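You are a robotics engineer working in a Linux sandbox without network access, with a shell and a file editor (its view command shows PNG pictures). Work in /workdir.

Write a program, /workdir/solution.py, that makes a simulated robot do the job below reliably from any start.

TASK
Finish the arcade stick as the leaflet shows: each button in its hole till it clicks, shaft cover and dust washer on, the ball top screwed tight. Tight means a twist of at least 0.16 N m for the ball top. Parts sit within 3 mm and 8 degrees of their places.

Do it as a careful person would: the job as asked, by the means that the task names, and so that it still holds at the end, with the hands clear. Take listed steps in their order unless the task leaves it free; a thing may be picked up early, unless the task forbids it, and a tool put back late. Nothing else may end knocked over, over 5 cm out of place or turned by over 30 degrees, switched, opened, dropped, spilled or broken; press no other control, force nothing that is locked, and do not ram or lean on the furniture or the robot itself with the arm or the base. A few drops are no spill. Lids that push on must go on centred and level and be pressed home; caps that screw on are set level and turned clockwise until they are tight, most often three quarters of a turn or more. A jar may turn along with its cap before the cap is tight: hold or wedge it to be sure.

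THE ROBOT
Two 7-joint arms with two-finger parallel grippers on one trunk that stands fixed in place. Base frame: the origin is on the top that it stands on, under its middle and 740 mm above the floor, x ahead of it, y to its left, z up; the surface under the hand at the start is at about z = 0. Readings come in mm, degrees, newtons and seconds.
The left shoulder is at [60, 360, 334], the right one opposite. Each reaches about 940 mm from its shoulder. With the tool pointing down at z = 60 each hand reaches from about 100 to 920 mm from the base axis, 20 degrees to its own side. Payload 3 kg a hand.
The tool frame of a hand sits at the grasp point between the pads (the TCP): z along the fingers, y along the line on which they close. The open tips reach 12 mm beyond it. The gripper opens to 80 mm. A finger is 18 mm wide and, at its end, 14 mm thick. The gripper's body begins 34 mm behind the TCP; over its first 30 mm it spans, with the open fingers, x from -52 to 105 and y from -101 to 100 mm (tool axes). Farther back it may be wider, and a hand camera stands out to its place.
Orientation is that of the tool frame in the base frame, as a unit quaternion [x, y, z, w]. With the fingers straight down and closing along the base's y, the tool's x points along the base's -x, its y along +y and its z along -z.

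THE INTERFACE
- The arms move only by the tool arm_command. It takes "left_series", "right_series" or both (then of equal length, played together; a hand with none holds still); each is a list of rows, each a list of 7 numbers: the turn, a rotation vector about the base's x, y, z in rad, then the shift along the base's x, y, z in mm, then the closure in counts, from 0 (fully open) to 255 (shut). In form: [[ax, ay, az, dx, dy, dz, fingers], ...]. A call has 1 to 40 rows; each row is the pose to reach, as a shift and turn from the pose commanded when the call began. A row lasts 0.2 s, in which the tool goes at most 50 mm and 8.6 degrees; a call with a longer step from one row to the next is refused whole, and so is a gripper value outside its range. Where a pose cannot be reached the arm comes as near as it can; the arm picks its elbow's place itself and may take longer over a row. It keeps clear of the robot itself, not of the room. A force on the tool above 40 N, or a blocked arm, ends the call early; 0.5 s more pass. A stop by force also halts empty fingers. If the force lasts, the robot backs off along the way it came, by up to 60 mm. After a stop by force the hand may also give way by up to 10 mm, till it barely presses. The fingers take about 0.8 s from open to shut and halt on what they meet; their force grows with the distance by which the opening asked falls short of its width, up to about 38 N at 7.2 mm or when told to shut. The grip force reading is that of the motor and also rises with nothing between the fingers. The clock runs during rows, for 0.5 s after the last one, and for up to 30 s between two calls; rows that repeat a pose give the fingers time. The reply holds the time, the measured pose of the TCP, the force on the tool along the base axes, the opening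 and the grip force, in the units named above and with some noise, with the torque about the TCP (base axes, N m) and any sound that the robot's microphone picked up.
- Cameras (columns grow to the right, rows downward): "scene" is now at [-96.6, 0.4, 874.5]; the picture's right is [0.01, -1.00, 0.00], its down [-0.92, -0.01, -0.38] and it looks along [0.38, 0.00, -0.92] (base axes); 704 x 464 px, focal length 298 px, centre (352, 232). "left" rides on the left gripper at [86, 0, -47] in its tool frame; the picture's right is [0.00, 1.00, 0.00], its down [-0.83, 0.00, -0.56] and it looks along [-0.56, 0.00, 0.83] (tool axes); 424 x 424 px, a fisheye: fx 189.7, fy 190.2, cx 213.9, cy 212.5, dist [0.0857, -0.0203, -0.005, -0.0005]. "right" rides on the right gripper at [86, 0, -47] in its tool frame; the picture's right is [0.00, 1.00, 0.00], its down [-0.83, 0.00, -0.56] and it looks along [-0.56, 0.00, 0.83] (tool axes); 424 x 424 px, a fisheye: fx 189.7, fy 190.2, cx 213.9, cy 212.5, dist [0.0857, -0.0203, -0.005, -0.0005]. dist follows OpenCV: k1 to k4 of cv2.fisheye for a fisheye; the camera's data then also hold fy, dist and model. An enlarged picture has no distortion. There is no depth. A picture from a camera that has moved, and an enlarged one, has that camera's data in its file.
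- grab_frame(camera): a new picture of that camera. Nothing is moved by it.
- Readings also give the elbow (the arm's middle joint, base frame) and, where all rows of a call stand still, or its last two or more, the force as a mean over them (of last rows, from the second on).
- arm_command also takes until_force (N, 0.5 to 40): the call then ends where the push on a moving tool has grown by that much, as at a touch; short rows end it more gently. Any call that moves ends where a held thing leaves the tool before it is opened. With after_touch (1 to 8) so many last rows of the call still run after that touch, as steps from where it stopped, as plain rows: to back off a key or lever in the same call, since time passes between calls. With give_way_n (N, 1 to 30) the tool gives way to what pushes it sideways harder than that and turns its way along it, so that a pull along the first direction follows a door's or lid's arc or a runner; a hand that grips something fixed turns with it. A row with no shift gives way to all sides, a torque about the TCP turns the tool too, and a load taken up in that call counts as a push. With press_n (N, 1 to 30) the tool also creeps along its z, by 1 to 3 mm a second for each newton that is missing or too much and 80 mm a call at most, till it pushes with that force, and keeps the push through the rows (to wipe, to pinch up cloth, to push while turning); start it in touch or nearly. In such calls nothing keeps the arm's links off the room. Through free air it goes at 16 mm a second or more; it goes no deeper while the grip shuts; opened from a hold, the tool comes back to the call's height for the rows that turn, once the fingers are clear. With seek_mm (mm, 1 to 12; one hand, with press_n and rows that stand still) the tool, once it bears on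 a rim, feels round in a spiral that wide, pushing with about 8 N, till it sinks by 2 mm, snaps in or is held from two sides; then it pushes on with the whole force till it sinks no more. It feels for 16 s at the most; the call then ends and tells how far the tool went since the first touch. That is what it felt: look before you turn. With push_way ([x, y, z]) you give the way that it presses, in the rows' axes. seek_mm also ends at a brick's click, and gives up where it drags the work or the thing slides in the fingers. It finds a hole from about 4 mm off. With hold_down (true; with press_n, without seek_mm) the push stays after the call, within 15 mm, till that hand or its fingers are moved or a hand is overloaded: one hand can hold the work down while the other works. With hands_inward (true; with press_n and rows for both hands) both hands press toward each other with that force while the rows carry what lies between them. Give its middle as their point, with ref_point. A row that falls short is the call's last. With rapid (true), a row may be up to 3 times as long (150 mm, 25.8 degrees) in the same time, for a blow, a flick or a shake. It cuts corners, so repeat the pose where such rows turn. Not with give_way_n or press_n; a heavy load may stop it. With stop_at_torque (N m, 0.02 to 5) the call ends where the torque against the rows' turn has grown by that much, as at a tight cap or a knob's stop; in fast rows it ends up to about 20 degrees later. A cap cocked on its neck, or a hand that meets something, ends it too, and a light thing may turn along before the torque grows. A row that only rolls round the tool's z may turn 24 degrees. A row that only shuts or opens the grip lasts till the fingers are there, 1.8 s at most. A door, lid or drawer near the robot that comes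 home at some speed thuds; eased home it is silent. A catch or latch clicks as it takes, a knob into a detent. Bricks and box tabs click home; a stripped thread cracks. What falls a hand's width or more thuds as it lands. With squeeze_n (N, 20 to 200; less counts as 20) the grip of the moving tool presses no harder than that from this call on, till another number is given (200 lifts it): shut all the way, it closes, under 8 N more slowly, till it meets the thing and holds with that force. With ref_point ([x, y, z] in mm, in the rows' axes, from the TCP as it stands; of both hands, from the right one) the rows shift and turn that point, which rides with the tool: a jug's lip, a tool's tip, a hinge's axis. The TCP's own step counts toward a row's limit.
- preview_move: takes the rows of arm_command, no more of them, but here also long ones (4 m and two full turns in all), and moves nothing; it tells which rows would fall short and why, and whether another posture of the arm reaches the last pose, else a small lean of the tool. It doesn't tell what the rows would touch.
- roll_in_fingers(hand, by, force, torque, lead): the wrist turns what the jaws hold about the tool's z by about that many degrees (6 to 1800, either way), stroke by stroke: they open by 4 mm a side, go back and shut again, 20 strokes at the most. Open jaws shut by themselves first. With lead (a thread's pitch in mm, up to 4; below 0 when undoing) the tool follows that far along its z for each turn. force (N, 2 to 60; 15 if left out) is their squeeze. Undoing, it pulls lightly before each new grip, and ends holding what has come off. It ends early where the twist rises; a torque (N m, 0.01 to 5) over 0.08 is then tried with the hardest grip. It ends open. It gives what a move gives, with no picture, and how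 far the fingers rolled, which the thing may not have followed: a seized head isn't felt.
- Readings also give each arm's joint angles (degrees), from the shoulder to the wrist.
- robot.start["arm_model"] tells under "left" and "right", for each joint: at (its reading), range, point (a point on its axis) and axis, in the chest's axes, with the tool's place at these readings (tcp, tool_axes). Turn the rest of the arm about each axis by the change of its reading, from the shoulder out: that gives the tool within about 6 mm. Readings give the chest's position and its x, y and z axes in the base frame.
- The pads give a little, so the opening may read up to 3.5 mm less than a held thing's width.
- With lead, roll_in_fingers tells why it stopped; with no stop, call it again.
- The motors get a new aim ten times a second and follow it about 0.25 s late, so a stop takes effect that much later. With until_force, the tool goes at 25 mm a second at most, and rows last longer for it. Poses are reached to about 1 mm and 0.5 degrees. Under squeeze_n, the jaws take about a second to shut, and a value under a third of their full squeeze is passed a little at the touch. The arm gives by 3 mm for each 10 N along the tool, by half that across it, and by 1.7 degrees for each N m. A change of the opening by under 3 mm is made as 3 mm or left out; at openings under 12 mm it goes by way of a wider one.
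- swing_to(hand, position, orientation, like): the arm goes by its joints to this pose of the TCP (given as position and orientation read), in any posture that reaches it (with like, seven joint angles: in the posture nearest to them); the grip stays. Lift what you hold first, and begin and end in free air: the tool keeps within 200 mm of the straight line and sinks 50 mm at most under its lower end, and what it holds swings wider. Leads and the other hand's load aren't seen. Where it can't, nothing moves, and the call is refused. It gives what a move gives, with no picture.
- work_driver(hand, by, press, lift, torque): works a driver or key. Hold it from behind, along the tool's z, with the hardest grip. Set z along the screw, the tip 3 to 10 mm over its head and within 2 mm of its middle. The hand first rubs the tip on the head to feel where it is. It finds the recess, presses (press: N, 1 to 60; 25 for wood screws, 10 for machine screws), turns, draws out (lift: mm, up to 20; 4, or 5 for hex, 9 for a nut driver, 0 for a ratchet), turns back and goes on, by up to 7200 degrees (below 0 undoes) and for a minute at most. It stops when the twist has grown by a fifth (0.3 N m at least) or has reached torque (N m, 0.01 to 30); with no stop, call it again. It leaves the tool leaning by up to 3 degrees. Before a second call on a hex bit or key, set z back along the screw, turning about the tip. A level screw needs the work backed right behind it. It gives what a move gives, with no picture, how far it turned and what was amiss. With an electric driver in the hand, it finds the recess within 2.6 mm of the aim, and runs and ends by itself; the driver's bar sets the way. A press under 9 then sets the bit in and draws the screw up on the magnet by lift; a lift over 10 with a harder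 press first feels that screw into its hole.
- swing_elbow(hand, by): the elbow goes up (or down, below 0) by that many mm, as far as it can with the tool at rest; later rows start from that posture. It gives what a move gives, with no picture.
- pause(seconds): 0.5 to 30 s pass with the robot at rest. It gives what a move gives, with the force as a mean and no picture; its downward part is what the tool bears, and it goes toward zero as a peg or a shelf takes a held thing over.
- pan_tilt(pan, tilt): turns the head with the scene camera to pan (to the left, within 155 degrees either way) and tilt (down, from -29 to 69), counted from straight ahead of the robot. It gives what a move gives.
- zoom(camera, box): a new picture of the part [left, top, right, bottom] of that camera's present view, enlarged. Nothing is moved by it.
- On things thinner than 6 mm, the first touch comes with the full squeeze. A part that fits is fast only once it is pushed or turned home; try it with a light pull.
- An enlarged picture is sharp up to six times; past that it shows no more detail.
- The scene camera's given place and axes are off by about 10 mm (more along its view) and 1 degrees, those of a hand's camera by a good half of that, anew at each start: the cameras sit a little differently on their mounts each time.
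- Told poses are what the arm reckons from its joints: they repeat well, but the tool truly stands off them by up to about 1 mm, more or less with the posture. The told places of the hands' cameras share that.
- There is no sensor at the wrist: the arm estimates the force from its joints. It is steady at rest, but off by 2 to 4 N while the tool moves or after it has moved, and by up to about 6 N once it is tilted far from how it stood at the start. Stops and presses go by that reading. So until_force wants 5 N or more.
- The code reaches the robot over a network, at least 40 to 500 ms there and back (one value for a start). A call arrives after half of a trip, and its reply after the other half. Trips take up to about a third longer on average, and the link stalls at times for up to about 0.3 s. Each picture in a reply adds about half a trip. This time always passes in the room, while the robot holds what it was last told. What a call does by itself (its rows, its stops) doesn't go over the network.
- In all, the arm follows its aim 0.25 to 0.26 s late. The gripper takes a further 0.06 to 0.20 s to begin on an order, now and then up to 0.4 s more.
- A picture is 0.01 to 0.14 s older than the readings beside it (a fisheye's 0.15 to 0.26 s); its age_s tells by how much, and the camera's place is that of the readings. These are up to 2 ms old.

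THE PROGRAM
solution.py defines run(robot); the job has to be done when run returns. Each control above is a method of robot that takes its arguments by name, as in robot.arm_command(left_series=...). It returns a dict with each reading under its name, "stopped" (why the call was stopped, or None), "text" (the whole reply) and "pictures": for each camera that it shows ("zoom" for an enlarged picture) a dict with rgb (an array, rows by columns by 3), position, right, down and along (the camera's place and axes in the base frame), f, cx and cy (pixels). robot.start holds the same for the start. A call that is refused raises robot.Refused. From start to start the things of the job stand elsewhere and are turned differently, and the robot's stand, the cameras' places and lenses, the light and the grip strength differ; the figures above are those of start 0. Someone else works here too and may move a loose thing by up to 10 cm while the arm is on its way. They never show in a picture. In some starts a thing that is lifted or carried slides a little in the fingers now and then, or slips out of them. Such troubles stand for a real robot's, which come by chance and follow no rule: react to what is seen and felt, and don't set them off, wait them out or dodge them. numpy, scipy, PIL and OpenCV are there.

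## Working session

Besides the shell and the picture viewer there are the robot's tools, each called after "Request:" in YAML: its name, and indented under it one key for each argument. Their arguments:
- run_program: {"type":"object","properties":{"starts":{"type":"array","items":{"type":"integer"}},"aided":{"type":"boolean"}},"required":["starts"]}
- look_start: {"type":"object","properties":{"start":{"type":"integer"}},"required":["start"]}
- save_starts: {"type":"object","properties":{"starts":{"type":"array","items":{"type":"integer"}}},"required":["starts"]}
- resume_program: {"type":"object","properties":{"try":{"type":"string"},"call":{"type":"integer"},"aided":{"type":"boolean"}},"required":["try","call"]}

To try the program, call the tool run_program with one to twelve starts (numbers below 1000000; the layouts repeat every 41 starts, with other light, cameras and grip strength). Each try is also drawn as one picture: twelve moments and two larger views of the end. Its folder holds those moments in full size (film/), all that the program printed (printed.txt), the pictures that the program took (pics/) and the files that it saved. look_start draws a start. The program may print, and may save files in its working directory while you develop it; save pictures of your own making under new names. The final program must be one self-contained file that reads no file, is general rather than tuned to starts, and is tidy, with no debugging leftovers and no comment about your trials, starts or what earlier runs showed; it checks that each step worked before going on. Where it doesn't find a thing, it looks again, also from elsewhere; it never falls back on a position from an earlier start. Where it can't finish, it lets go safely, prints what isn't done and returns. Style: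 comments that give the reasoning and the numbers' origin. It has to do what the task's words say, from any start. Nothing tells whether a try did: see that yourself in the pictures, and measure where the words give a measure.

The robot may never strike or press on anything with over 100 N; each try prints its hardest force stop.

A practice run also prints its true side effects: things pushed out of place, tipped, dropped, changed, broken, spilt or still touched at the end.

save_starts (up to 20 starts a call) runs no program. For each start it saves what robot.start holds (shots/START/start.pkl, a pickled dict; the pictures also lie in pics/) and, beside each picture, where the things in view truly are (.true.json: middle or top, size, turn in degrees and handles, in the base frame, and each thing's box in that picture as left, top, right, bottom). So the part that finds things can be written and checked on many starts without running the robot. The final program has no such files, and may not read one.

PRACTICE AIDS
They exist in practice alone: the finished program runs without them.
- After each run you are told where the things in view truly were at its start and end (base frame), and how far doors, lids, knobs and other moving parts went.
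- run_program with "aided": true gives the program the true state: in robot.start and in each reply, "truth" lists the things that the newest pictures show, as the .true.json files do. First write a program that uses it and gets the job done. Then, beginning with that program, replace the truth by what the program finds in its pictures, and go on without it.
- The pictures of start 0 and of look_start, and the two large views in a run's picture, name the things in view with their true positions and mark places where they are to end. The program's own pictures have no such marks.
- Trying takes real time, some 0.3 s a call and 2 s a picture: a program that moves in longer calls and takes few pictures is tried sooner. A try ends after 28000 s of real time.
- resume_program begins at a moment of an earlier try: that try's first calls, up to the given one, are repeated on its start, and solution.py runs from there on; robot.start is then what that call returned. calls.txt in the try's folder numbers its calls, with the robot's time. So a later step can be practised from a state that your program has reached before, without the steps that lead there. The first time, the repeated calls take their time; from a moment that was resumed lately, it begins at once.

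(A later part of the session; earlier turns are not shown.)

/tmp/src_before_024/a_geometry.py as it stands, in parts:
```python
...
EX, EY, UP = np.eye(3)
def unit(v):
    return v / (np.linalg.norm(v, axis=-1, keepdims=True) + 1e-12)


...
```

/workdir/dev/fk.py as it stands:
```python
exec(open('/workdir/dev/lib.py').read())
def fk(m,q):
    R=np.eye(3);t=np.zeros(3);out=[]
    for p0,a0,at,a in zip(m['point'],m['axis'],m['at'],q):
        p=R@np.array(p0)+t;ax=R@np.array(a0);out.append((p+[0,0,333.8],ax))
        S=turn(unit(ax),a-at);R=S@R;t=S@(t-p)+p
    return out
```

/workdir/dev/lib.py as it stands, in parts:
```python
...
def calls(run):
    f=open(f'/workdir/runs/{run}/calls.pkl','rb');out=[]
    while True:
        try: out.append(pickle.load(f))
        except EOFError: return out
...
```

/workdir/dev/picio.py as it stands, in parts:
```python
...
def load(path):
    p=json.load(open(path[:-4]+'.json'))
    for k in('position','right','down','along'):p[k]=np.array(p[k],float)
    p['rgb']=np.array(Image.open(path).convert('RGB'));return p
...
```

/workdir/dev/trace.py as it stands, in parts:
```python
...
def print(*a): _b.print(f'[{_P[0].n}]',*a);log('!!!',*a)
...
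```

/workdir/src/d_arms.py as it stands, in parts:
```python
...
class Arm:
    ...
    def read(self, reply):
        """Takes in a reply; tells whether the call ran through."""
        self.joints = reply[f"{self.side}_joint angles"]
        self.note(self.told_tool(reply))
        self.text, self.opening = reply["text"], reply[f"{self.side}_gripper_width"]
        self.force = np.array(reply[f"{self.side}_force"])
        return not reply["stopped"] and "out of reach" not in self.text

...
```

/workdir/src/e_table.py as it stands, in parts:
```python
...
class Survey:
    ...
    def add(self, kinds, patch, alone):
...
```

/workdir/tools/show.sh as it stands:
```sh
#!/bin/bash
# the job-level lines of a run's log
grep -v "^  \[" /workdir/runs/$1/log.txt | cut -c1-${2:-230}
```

```bash
cd /workdir && tools/show.sh 024_start19 | cut -c1-200 | head -150
```

```text
SURVEY red(103,264) red(198,-178) red(291,-188) red(383,-4) red(410,619) yel(421,278) gre(368,-257) blu(250,-299) blu(366,-178) sha(-3,69) dus(259,261) sha(383,-119) dus(417,501) sha(424,377) sha(426,
CALIB [ 1.66 -0.47 -1.57] [0.09 0.37 0.24] [220.42 -13.98  52.5 ] -102.23 [0.8, 0.86, 0.87, 0.89] [([220.0, -13.0, 45.0], -102.0)]
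SURVEY red(103,264) red(198,-177) red(291,-187) red(383,-4) red(410,619) yel(421,279) gre(368,-257) blu(251,-299) blu(366,-178) sha(-3,69) dus(259,261) sha(383,-119) dus(417,501) sha(424,377) sha(426,
CALIB [-2.8  -1.24  2.75] [-0.16  0.01 -0.26] [220.   -13.75  52.5 ] -102.12 [0.82, 0.91, 0.89, 0.87] [([220.0, -13.0, 45.0], -102.0)]
CALIB [ 8.99 -4.49  7.18] [-0.17  0.9  -0.36] [220.   -13.75  52.5 ] -102.12 [0.96] [([220.0, -13.0, 45.0], -102.0)]
=== STEP 0 red button
SURVEY red(110,239) red(205,-201) red(298,-211) red(389,-28) red(409,605) yel(424,252) gre(374,-281) blu(258,-323) blu(372,-202) dus(263,235) sha(388,-142) dus(417,469) sha(427,350) sha(427,391) board
LOCATE [109.57 238.53  14.5 ] 1.0 alone 1.0 [0]
!!! Setback: no free way is in reach
=== STEP 0 red button
SURVEY red(109,239) red(205,-201) red(298,-211) red(389,-28) red(409,605) yel(424,252) gre(374,-281) blu(258,-323) blu(372,-202) dus(263,235) sha(388,-142) dus(418,469) sha(427,350) sha(427,391) board
LOCATE [ 298.06 -210.99   14.5 ] 0.93 alone 1.0 [0]
CHOOSE left [ 298.06 -210.99   30.2 ] yaw -15 pitch 0.0 cost 8.3 best 8.3 crowd 0.0 way [399, 399, 135, 135, 90]
EXAMINE red button spot off [0.06 1.01 0.5 ] true tilt 0 | found red button [ 297.82 -212.87   14.  ] tilt 0.6 off [-0.18 -0.87 -0.  ] true tilt 0 [('red', 7, 0.78), ('red', 16, 0.78), ('bal', 7, 0.39
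CHOOSE left [ 297.74 -212.92   29.7 ] yaw -15 pitch 0.0 cost 2.6 best 2.6 crowd 0.0 way [135, 135, 89]
CHOOSE left [ 223.85 -102.7    75.03] yaw -15 pitch 0.4 cost 3.4 best 3.4 crowd 0.0 way [100, 105, 105]
HELD [-0.15 -0.32 16.2 ] axis [ 0.01 -0.01 -1.  ] support 0.84 off [ 0.69 -1.11 -1.2 ] true tilt 0
CASE [219.67 -14.56  52.5 ] -102.19 moved [-0.33 -0.81 -0.  ] support 0.85
CASE [219.45 -14.77  52.5 ] -102.29 moved [-0.23 -0.22 -0.  ] support 0.85
SEATED red button -0.41 off [-0.36 -1.49 -0.4 ] true tilt 0
=== STEP 1 yellow button
SURVEY red(109,238) red(205,-201) red(389,-28) red(409,604) yel(424,252) gre(375,-281) blu(258,-323) blu(372,-202) dus(263,235) sha(388,-142) dus(417,469) sha(425,349) sha(426,390) board [263.02 235.5
LOCATE [423.63 252.31  14.5 ] 1.12 alone 1.0 [0]
CHOOSE right [423.74 252.13  30.22] yaw 120 pitch -6.0 cost 13.6 best 4.6 crowd 0.0 way [400, 400, 135, 135, 90]
EXAMINE yellow button spot off [-2.37  0.31  0.5 ] true tilt 0 | found yellow button [425.66 251.79  14.15] tilt 0.5 off [-0.34 -0.21  0.15] true tilt 0 [('yel', 7, 0.75), ('yel', 16, 0.75)]
CHOOSE right [425.71 251.65  29.87] yaw 120 pitch -6.0 cost 5.7 best 5.7 crowd 0.0 way [135, 135, 89]
CHOOSE right [233.1  -67.5   74.83] yaw 210 pitch -6.5 cost 13.3 best 13.3 crowd 0.0 way [100, 104, 104]
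HELD [ 0.27 -0.05 16.37] axis [-0.15  0.01 -0.99] support 0.81 off [-1.21  0.13 -0.5 ] true tilt 1
CASE [219.9  -13.49  52.5 ] -102.17 moved [ 0.45  1.28 -0.  ] support 0.71
CASE [220.14 -13.59  52.5 ] -102.19 moved [ 0.24 -0.1  -0.  ] support 0.72
SEATED yellow button -0.34 off [ 0.25 -0.56 -0.4 ] true tilt 0
=== STEP 2 blue button
SURVEY red(109,238) red(205,-201) red(389,-28) red(409,605) gre(374,-281) blu(258,-323) blu(372,-202) dus(263,235) sha(388,-142) dus(418,469) sha(425,349) sha(427,391) board [263.03 235.57  -0.  ]
LOCATE [ 372.02 -201.74   14.5 ] 1.25 alone 1.0 [0]
CHOOSE left [ 372.02 -201.74   30.2 ] yaw 0 pitch 0.0 cost 7.9 best 7.9 crowd 0.0 way [400, 400, 135, 135, 90]
EXAMINE blue button spot off [1.02 0.26 0.5 ] true tilt 0 | found blue button [ 371.89 -203.24   14.05] tilt 0.9 off [ 0.89 -1.24  0.05] true tilt 0 [('blu', 7, 0.82), ('blu', 16, 0.82)]
CHOOSE left [ 371.76 -203.26   29.74] yaw 0 pitch 0.0 cost 2.8 best 2.8 crowd 0.0 way [135, 135, 89]
CHOOSE left [229.21 -27.87  75.2 ] yaw -15 pitch 0.8 cost 2.8 best 2.8 crowd 0.0 way [100, 105, 105]
HELD [ 0.24 -0.37 15.56] axis [ 0.03  0.   -1.  ] support 0.82 off [-0.29 -0.51  0.34] true tilt 1
CASE [220.09 -14.53  52.5 ] -102.15 moved [-0.05 -0.94  0.  ] support 0.82
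CASE [220.08 -14.32  52.5 ] -102.16 moved [-0.01  0.21 -0.  ] support 0.83
SEATED blue button -0.42 off [-0.71 -0.58 -0.4 ] true tilt 0
=== STEP 3 blue button
SURVEY red(109,239) red(205,-201) red(389,-28) red(409,604) gre(375,-281) blu(258,-323) dus(263,235) sha(388,-142) dus(417,469) sha(425,349) sha(426,390) board [263.06 235.39  -0.  ]
LOCATE [ 258.22 -323.31   14.5 ] 1.03 alone 1.0 [0]
CHOOSE left [ 258.53 -323.     30.28] yaw -135 pitch -12.0 cost 17.1 best 11.4 crowd 0.0 way [400, 400, 135, 135, 89]
EXAMINE blue button spot off [ 5.22 -2.31  0.5 ] true tilt 0 | found blue button [ 252.71 -321.58   14.5 ] tilt 0.5 off [-0.29 -0.58  0.5 ] true tilt 0 [('blu', 7, 0.83), ('blu', 16, 0.83)]
CHOOSE left [ 252.82 -321.45   30.21] yaw -120 pitch -3.0 cost 5.0 best 4.2 crowd 0.0 way [135, 135, 90]
EXAMINE blue button spot off [ 5.22 -2.31  0.5 ] true tilt 0 | found blue button [ 252.85 -321.56   14.3 ] tilt 0.8 off [-0.15 -0.56  0.3 ] true tilt 0 [('blu', 7, 0.77), ('blu', 16, 0.77)]
CHOOSE left [ 252.94 -321.37   30.01] yaw -120 pitch -3.0 cost 13.0 best 13.0 crowd 0.0 way [135, 135, 89]
CHOOSE left [185.58 -94.31  74.75] yaw -120 pitch -2.5 cost 2.6 best 2.6 crowd 0.0 way [100, 104, 104]
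HELD [ 0.48 -0.27 15.65] axis [-0.03 -0.   -1.  ] support 0.84 off [-0.1  -0.34 -0.36] true tilt 1
CASE [220.02 -13.51  52.5 ] -102.33 moved [-0.06  0.81 -0.  ] support 0.74
CASE [219.83 -13.58  52.5 ] -102.22 moved [-0.19 -0.07 -0.  ] support 0.7
SEATED blue button -0.96 off [ 0.01 -0.03 -0.4 ] true tilt 0
=== STEP 4 red button
SURVEY red(110,239) red(205,-200) red(389,-28) red(409,604) gre(374,-281) dus(263,235) sha(388,-142) dus(417,469) sha(425,349) sha(427,391) board [263.1 235.2  -0. ]
LOCATE [109.57 238.53  14.5 ] 1.0 alone 1.0 [0]
!!! Setback: no free way is in reach
=== STEP 4 red button
SURVEY red(109,238) red(205,-201) red(389,-28) red(409,605) gre(374,-281) dus(263,235) sha(388,-142) dus(417,469) sha(425,349) sha(427,391) board [263.02 235.58  -0.  ]
LOCATE [ 204.71 -200.55   14.5 ] 0.86 alone 1.0 [0]
CHOOSE left [ 204.71 -200.55   30.2 ] yaw -60 pitch 0.0 cost 9.2 best 8.3 crowd 0.0 way [399, 399, 135, 135, 90]
EXAMINE red button spot off [0.71 0.45 0.5 ] true tilt 0 | found red button [ 203.82 -201.63   14.22] tilt 0.8 off [-0.18 -0.63  0.22] true tilt 0 [('red', 7, 0.71), ('red', 16, 0.71), ('bal', 7, 0.4)
CHOOSE left [ 203.86 -201.73   29.91] yaw -60 pitch 0.0 cost 2.8 best 2.8 crowd 0.0 way [135, 135, 89]
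CHOOSE left [194.83 -55.76  74.42] yaw -60 pitch -0.8 cost 1.9 best 1.9 crowd 0.0 way [100, 104, 104]
HELD [-1.29 -0.42 15.88] axis [-0. -0. -1.] support 0.82 off [ 0.37 -1.5  -0.36] true tilt 1
CASE [219.71 -14.03  52.5 ] -102.2 moved [-0.12 -0.45 -0.  ] support 0.72
CASE [219.57 -13.86  52.5 ] -102.05 moved [-0.14  0.17 -0.  ] support 0.76
SEATED red button -0.7 off [-0.92 -0.69 -0.4 ] true tilt 0
=== STEP 5 green button
SURVEY bal(109,238) bal(388,-28) bal(409,604) gre(374,-281) dus(263,235) sha(388,-143) dus(417,469) sha(425,349) sha(427,391) board [263.01 235.56  -0.  ]
LOCATE [ 374.49 -281.04   14.5 ] 1.18 alone 1.0 [0]
CHOOSE left [ 374.29 -280.98   30.22] yaw -15 pitch -6.0 cost 11.2 best 11.2 crowd 0.0 way [399, 399, 135, 135, 90]
EXAMINE green button spot off [0.49 0.96 0.5 ] true tilt 0 | found green button [ 372.42 -282.48   14.29] tilt 1.0 off [-1.58 -0.48  0.29] true tilt 0 [('gre', 7, 0.71), ('gre', 16, 0.71)]
CHOOSE left [ 372.22 -282.57   30.01] yaw -15 pitch -6.0 cost 5.1 best 5.1 crowd 0.0 way [135, 135, 89]
CHOOSE left [191.45 -16.2   74.44] yaw -45 pitch -6.2 cost 6.4 best 4.8 crowd 0.0 way [100, 104, 104]
HELD [ 0.37 -0.31 16.3 ] axis [-0.08 -0.01 -1.  ] support 0.81 off [ 0.33 -1.33 -0.85] true tilt 0
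CASE [219.65 -13.79  52.5 ] -102.0 moved [ 0.08  0.07 -0.  ] support 0.75
CASE [219.85 -13.53  52.5 ] -102.02 moved [ 0.19  0.25 -0.  ] support 0.73
SEATED green button -0.78 off [-0.23 -0.74 -0.4 ] true tilt 0
=== STEP 6 orange button
SURVEY bal(109,238) bal(388,-28) bal(409,604) dus(263,235) sha(388,-142) dus(418,469) sha(425,349) sha(427,391) board [263.03 235.63  -0.  ]
LOCATE [388.18 -27.77  15.5 ] 1.2 alone 1.0 [0]
CHOOSE right [388.18 -27.77  30.2 ] yaw -15 pitch 0.0 cost 6.0 best 6.0 crowd 0.0 way [400, 400, 135, 135, 90]
EXAMINE orange button spot off [-0.82  0.23  1.5 ] true tilt 0 | found orange button [387.96 -28.01  14.03] tilt 1.1 off [-1.04 -0.01  0.03] true tilt 0 [('bal', 7, 0.22), ('bal', 16, 0.22), ('ora', 7
CHOOSE right [387.81 -28.01  29.73] yaw -15 pitch 0.0 cost 2.9 best 2.9 crowd 0.0 way [135, 135, 89]
CHOOSE right [280.83  -4.16  74.82] yaw 0 pitch 1.2 cost 2.3 best 2.3 crowd 0.0 way [100, 104, 104]
HELD [-0.14  0.06 14.62] axis [ 0.04 -0.01 -1.  ] support 0.76 off [-1.52 -0.18  0.48] true tilt 2
CASE [219.94 -13.5   52.5 ] -102.08 moved [ 0.1   0.03 -0.  ] support 0.75
CASE [219.98 -13.7   52.5 ] -102.11 moved [ 0.04 -0.2  -0.  ] support 0.77
SEATED orange button -0.23 off [-0.7  -0.36 -0.4 ] true tilt 0
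=== STEP 7 shaft cover
SURVEY bal(109,238) bal(409,604) dus(263,235) sha(388,-142) sha(424,475) sha(425,349) sha(427,391) board [263.11 235.24  -0.  ]
LOCATE [ 387.73 -142.45   13.5 ] 0.96 alone 1.0 [0]
CHOOSE right [ 387.73 -142.45   27.5 ] yaw -15 pitch 0.0 cost 5.2 best 5.2 crowd 0.0 way [400, 400, 135, 135, 87]
EXAMINE shaft cover spot off [ 0.73  0.55 -0.5 ] true tilt 0 | found shaft cover [ 385.99 -142.67   13.27] tilt 0.2 off [-1.01  0.33 -0.73] true tilt 0 [('sha', 7, 0.79), ('sha', 16, 0.79)]
CHOOSE right [ 385.98 -142.67   27.27] yaw -15 pitch 0.0 cost 2.5 best 2.5 crowd 0.0 way [135, 135, 87]
CHOOSE right [228.59  64.2   79.96] yaw 15 pitch 0.6 cost 43.8 best 3.8 crowd 0.0 way [100, 138, 138]
HELD [ 0.03 -0.11 14.44] axis [ 0.03  0.   -1.  ] support 0.76 off [-0.62  0.1  -0.44] true tilt 2
CASE [220.13 -13.1   52.5 ] -102.26 moved [ 0.15  0.59 -0.  ] support 0.74
CASE [219.93 -12.9   52.5 ] -102.42 moved [-0.19  0.2  -0.  ] support 0.72
SEATED shaft cover -0.51 off [-1.1   0.99  0.  ] true tilt 0
=== STEP 8 dust washer
SURVEY bal(109,238) bal(409,604) dus(263,235) dus(418,469) board [263.02 235.59  -0.  ]
LOCATE [263.18 235.07  23.  ] 1.29 alone 1.0 [22.0, 10.0, 0]
CHOOSE right [263.18 235.07  31.  ] yaw 105 pitch 0.0 cost 10.3 best 8.5 crowd 0.0 way [399, 399, 135, 135, 91]
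EXAMINE dust washer spot off [-1.82 -0.93  0.  ] true tilt 0 | found dust washer [263.98 235.37  22.76] tilt 0.2 off [-1.02 -0.63 -0.24] true tilt 0 [('dus', 7, 0.95), ('dus', 16, 0.95)]
CHOOSE right [263.98 235.37  30.76] yaw 105 pitch 0.0 cost 2.4 best 2.4 crowd 0.0 way [135, 135, 90]
CHOOSE right [228.91  64.92  67.3 ] yaw 105 pitch -0.1 cost 2.1 best 2.1 crowd 0.0 way [100, 120, 120]
HELD [-0.01  0.08  7.96] axis [ 0.01  0.01 -1.  ] support 0.85 off [-1.05 -0.23 -0.16] true tilt 1
CASE [220.67 -13.33  52.5 ] -102.1 moved [ 0.74 -0.43 -0.  ] support 0.71
HELD [-2.04 -0.04  8.13] axis [-0.07  0.01 -1.  ] support 0.31 off [-0.74  2.1  -0.95] true tilt 34
CASE [220.96 -13.28  52.5 ] -102.04 moved [ 0.29  0.05 -0.  ] support 0.73
CASE [220.58 -13.48  52.5 ] -101.97 moved [-0.38 -0.2  -0.  ] support 0.76
SEATED dust washer inf off [-0.06  0.48  0.5 ] true tilt 0
!!! Setback: the dust washer is not in its seat
=== STEP 8 dust washer
SURVEY bal(109,238) bal(408,604) dus(418,469) board [263.02 235.59  -0.  ]
CHOOSE right [228.94  64.48 113.5 ] yaw 113 pitch 0.0 cost 8.9 best 8.9 crowd 0.0 way [400, 400, 135, 135, 113]
CASE [221.03 -13.25  52.5 ] -101.95 moved [ 0.45  0.23 -0.  ] support 0.65
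SEATED dust washer inf off [0.36 0.72 0.5 ] true tilt 0
CHOOSE right [228.94  64.48 113.5 ] yaw 43 pitch 0.0 cost 1.4 best 1.4 crowd 0.0 way [135, 135, 113]
CASE [219.77 -13.19  52.5 ] -102.24 moved [-1.26  0.06  0.  ] support 0.69
SEATED dust washer -1.84 off [-0.51  0.73  0.5 ] true tilt 0
CASE [219.72 -13.08  52.5 ] -102.39 moved [-0.05  0.11  0.  ] support 0.74
SEATED dust washer -1.97 off [-0.35  0.82  0.5 ] true tilt 0
=== STEP 9 ball top
SURVEY bal(109,238) bal(409,604) board [263.02 235.59  -0.  ]
LOCATE [109.01 238.19  15.5 ] 1.11 alone 1.0 [0]
!!! Setback: no free way is in reach
=== STEP 9 ball top
SURVEY bal(109,238) bal(408,604) board [263.02 235.59  -0.  ]
LOCATE [408.41 603.71  15.5 ] 0.63 alone 1.0 [0]
CHOOSE left [408.41 603.71  18.5 ] yaw 0 pitch 0.0 cost 206.0 best 3.2 crowd 0.0 way [400, 135, 78]
EXAMINE ball top spot off [297.41 363.71  -0.5 ] true tilt 0 | found ball top [407.46 599.73  15.49] tilt 0.0 off [296.46 359.73  -0.51] true tilt 0 [('bal', 7, 0.17), ('bal', 16, 0.15)]
!!! Setback: no ball top is at [408. 604.]
=== STEP 9 ball top
SURVEY bal(109,238) bal(409,604) board [263.02 235.59  -0.  ]
LOCATE [109.02 238.25  15.5 ] 1.11 alone 1.0 [0]
!!! Setback: no free way is in reach
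=== STEP 9 ball top
SURVEY bal(109,238) bal(408,604) board [263.02 235.59  -0.  ]
LOCATE [408.92 670.18  15.5 ] 0.71 alone 1.0 [0]
CHOOSE left [408.42 669.68  23.68] yaw -135 pitch 18.0 cost 143.0 best 3.2 crowd 0.0 way [401, 135, 81]
EXAMINE ball top spot off [297.92 430.18  -0.5 ] true tilt 0 | found ball top [416.4  668.72  15.49] tilt 0.0 off [305.4  428.72  -0.51] true tilt 0 [('bal', 7, 0.1), ('bal', 16, 0.1)]
!!! Setback: no ball top is at [409. 670.]
=== STEP 9 ball top
SURVEY bal(109,238) bal(408,603) board [263.02 235.59  -0.  ]
LOCATE [407.87 632.29  15.5 ] 0.57 alone 1.0 [0]
```

```bash
cd /workdir && cat > dev/t20.py <<'EOF'
exec(open('/workdir/dev/fk.py').read())
import os
rows=[]
def chain(m,q,tcp):
    J=fk(m,q);P=[J[1][0],J[2][0],J[3][0],J[4][0],J[6][0]]
    return np.array(P+[np.array(tcp)]),J
def segd(a,b,c,d):
    s=np.linspace(0,1,25)[:,None];A=a+s*(b-a);B=c+s*(d-c);D=np.linalg.norm(A[:,None]-B[None],axis=-1);return D.min()
out=[]
for run in sorted(os.listdir('/workdir/runs')):
    if run[:3] not in('022','023','024'): continue
    f=open(f'/workdir/runs/{run}/calls.pkl','rb');first=True
    while True:
        try: name,kw,r=pickle.load(f)
        except Exception: break
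        if first: M=r['arm_model'];first=False
        if name!='arm_command' or 'time_s' not in r: continue
        side='left' if 'left_series' in kw else 'right';oth='right' if side=='left' else 'left'
        out.append(dict(run=run,side=side,q=r[side+'_joint angles'],qo=r[oth+'_joint angles'],tcp=r[side+'_position'],tcpo=r[oth+'_position'],ori=r[side+'_orientation'],fail=('other arm' in r['text'],'body' in r['text'],'out of reach' in r['text']),M=M))
pickle.dump(out,open('/tmp/moves.pkl','wb'));print(len(out));print(out[0]['M']['left'])
EOF
python3 dev/t20.py
```

```text
6575
{'at': [4.79, 1.22, 5.31, 114.13, -0.13, 64.67, 10.15], 'range': [[-164.0, 164.0], [-99.0, 99.0], [-164.0, 164.0], [6.0, 174.0], [-164.0, 164.0], [-33.0, 179.0], [-209.0, 119.0]], 'point': [[60.0, 360.0, 0.0], [60.0, 360.0, 0.0], [66.7, 359.4, 316.0], [147.9, 345.0, 314.2], [524.3, 277.8, 224.4], [524.3, 277.8, 224.4], [610.9, 262.3, 117.4]], 'axis': [[0.0, 0.0, -1.0], [0.0834, 0.9965, 0.0], [-0.0212, 0.0018, -0.9998], [0.1753, 0.9845, -0.002], [-0.8896, 0.1592, 0.4281], [0.1762, 0.9844, 0.0], [0.0003, -0.0001, 1.0]], 'slides': [False, False, False, False, False, False, False], 'tcp': [610.9, 262.3, 17.4], 'tool_axes': [[-1.0, -0.0001, 0.0003], [-0.0001, 1.0, 0.0001], [-0.0003, 0.0001, -1.0]]}
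```

```bash
cd /workdir && cat > dev/t21.py <<'EOF'
exec(open('/workdir/dev/fk.py').read())
out=pickle.load(open('/tmp/moves.pkl','rb'))
def chain(m,q,tcp):
    J=fk(m,q);f=J[6][0];z=unit(np.array(tcp)-f)
    return np.array([J[1][0]-333*UP,J[1][0],J[2][0],J[3][0],J[4][0],f-107*z,f,tcp])
def segd(a,b,c,d):
    s=np.linspace(0,1,15)[:,None];A=a+s*(b-a);B=c+s*(d-c);D=np.linalg.norm(A[:,None]-B[None],axis=-1);return D.min()
R=[]
for o in out:
    s=o['side'];t='right' if s=='left' else 'left'
    A=chain(o['M'][s],o['q'],o['tcp']);B=chain(o['M'][t],o['qo'],o['tcpo'])
    if abs(o['tcpo'][1])<600: continue
    if (A[4:,1]*(1 if s=='left' else -1)).min()>-50 and not o['fail'][0]: continue
    D=np.array([[segd(A[i],A[i+1],B[j],B[j+1]) for j in range(4)] for i in range(7)])
    R.append((o,D,A))
seen=set()
print('FAILS: link distances (fore, wristoff, flange, hand) to other base column | upper arm')
for o,D,A in R:
    k=(o['run'],tuple(np.round(np.array(o['tcp'])/20)))
    if o['fail'][0] and k not in seen:
        seen.add(k);print(o['run'],o['side'],o['tcp'],np.round(o['q']).astype(int),np.round(o['qo'][:3]).astype(int),D[3:,0].round(),D[3:,1].round(),D[3:,3].round())
print('OK nearest')
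ok=[(D[3:6,1].min(),o,D) for o,D,A in R if not o['fail'][2]];ok.sort(key=lambda t:t[0]);seen=set()
n=0
for d,o,D in ok:
    k=(o['run'],tuple(np.round(np.array(o['tcp'])/40)))
    if k in seen: continue
    seen.add(k);n+=1;print(o['run'],o['side'],o['tcp'],np.round(o['q']).astype(int),np.round(o['qo'][:3]).astype(int),D[3:,0].round(),D[3:,1].round(),D[3:,3].round())
    if n>25: break
EOF
python3 dev/t21.py
```

```text
FAILS: link distances (fore, wristoff, flange, hand) to other base column | upper arm
023_start41 left [309.6, -307.5, 227.0] [-71 -46 127  86  40  65 -26] [-25 -30 -20] [247. 247. 254. 255.] [246. 246. 254. 255.] [340. 323. 323. 393.]
023_start52 left [377.3, -218.0, 135.0] [ 43  40  32  99 -68  68 -51] [-64 -29  14] [277. 219. 219. 285.] [276. 222. 222. 310.] [388. 383. 383. 484.]
023_start58 left [302.1, -312.6, 253.1] [-88 -33 152  88  17  56   1] [-46 -28  -2] [265. 264. 245. 245.] [249. 249. 245. 245.] [306. 279. 279. 350.]
024_start17 left [150.1, -208.9, 124.5] [ 48  25  32 125 -27  30  25] [-42 -28  -6] [277. 192. 184. 176.] [276. 191. 191. 214.] [420. 373. 373. 463.]
024_start5 left [331.2, -258.1, 135.7] [-94 -38 157  98  19  48 -35] [-47 -28  -1] [282. 281. 290. 290.] [282. 281. 290. 306.] [389. 396. 396. 478.]
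024_start7 left [336.5, -295.3, 229.7] [-96 -34 160  89   8  56  49] [-58 -28   9] [280. 279. 274. 275.] [265. 265. 274. 275.] [318. 293. 293. 374.]
OK nearest
024_start17 left [150.2, -209.0, 125.3] [ 48  25  32 125 -27  30  24] [-42 -28  -6] [277. 191. 183. 176.] [275. 190. 190. 213.] [419. 372. 372. 462.]
022_start6 left [177.5, -199.2, 134.9] [ 25  35  55 120 -41  46  31] [-66 -29  15] [283. 199. 199. 199.] [268. 191. 191. 222.] [377. 339. 339. 437.]
024_start4 left [139.7, -216.1, 134.6] [ 43  26  37 125 -20  29 -26] [-46 -28  -1] [277. 197. 180. 165.] [273. 194. 193. 206.] [410. 363. 363. 449.]
023_start52 right [164.8, 196.1, 135.0] [ 66  20  13 124  -8  36  10] [-31 -29 -15] [270. 195. 194. 195.] [268. 195. 194. 218.] [418. 378. 378. 467.]
024_start2 left [209.6, -268.6, 135.1] [ 44  35  34 108 -22  39 -30] [-46 -28  -2] [255. 197. 186. 176.] [255. 197. 195. 211.] [404. 358. 358. 444.]
024_start4 left [140.5, -215.0, 135.1] [ 42  26  38 126 -20  28 -27] [-46 -28  -1] [280. 200. 182. 166.] [276. 197. 196. 208.] [412. 365. 365. 450.]
022_start6 right [216.4, 239.3, 199.8] [ 31  30  49 110 -29  53 -11] [-47 -28  -1] [274. 211. 198. 198.] [261. 204. 198. 201.] [356. 307. 307. 394.]
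023_start52 right [164.3, 196.2, 90.4] [ 67  26  12 124 -10  31  11] [-31 -29 -15] [270. 195. 194. 194.] [273. 198. 198. 242.] [441. 414. 414. 506.]
023_start42 left [223.9, -310.5, 134.8] [ 33  50  50  96 -38  49 -39] [-58 -28   8] [252. 201. 185. 171.] [252. 201. 198. 211.] [388. 339. 339. 427.]
024_start17 left [150.0, -206.9, 90.4] [ 51  29  28 125 -31  26  28] [-42 -28  -6] [280. 195. 186. 178.] [284. 198. 198. 235.] [439. 404. 404. 495.]
024_start2 left [209.4, -268.3, 90.1] [ 46  40  31 108 -26  35 -29] [-46 -28  -2] [256. 195. 185. 175.] [260. 199. 199. 234.] [431. 395. 395. 485.]
022_start6 right [215.9, 240.3, 90.5] [ 37  42  41 109 -38  44  -6] [-47 -28  -1] [269. 199. 197. 197.] [271. 201. 201. 244.] [437. 396. 396. 490.]
024_start4 left [139.3, -215.9, 88.9] [ 47  31  32 124 -24  24 -24] [-46 -28  -1] [280. 198. 181. 165.] [285. 202. 202. 233.] [436. 404. 404. 492.]
022_start6 left [175.9, -196.7, 89.4] [ 28  40  50 120 -47  42  34] [-66 -29  15] [286. 200. 200. 200.] [285. 203. 203. 247.] [411. 380. 380. 479.]
024_start4 left [141.2, -215.0, 88.3] [ 47  31  32 124 -24  24 -24] [-46 -28  -1] [281. 199. 182. 166.] [286. 203. 203. 234.] [437. 404. 404. 493.]
024_start17 left [149.3, -209.0, 55.2] [ 54  34  24 123 -35  23  31] [-42 -28  -6] [278. 191. 183. 176.] [290. 204. 204. 256.] [452. 432. 432. 526.]
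023_start42 left [224.5, -310.2, 90.1] [ 36  54  46  95 -41  45 -38] [-58 -28   8] [253. 201. 186. 172.] [258. 204. 204. 236.] [425. 379. 379. 469.]
024_start19 left [253.6, -320.1, 135.5] [ 28  64  65  87 -60  66 -17] [-47 -28  -1] [257. 205. 201. 198.] [257. 205. 205. 224.] [393. 342. 342. 433.]
024_start9 right [187.7, 234.1, 99.5] [ 42  37  36 112 -19  40  87] [-46 -28  -2] [264. 203. 190. 179.] [266. 205. 205. 234.] [427. 394. 394. 483.]
022_start6 left [252.7, -292.9, 135.1] [ 33  50  50  94 -44  58  -7] [-46 -28  -1] [257. 206. 205. 204.] [257. 206. 206. 228.] [394. 349. 349. 441.]
024_start4 left [136.9, -219.2, 54.3] [ 51  36  28 122 -28  21 -21] [-46 -28  -1] [276. 192. 176. 161.] [289. 206. 206. 252.] [448. 431. 431. 522.]
024_start19 left [252.9, -319.4, 90.6] [ 29  68  62  86 -63  63 -17] [-47 -28  -1] [257. 204. 200. 197.] [260. 207. 207. 247.] [428. 380. 380. 474.]
023_start41 right [106.1, 113.5, 135.4] [  22   28   59  129  -14   54 -133] [-67 -29  16] [298. 217. 217. 232.] [272. 207. 207. 255.] [372. 354. 354. 448.]
022_start14 left [124.2, -172.7, 135.4] [ 35  23  46 131 -26  34 -19] [-28 -29 -17] [296. 209. 203. 198.] [294. 208. 208. 226.] [443. 386. 386. 472.]
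024_start7 left [147.8, -261.0, 135.4] [  8  72  74 118 -82  41   2] [-58 -28   9] [304. 226. 178. 133.] [309. 225. 208. 208.] [458. 381. 381. 446.]
022_start6 left [249.9, -290.1, 89.9] [ 35  54  47  94 -47  54  -5] [-46 -28  -1] [259. 205. 203. 202.] [262. 208. 208. 249.] [431. 387. 387. 482.]
```

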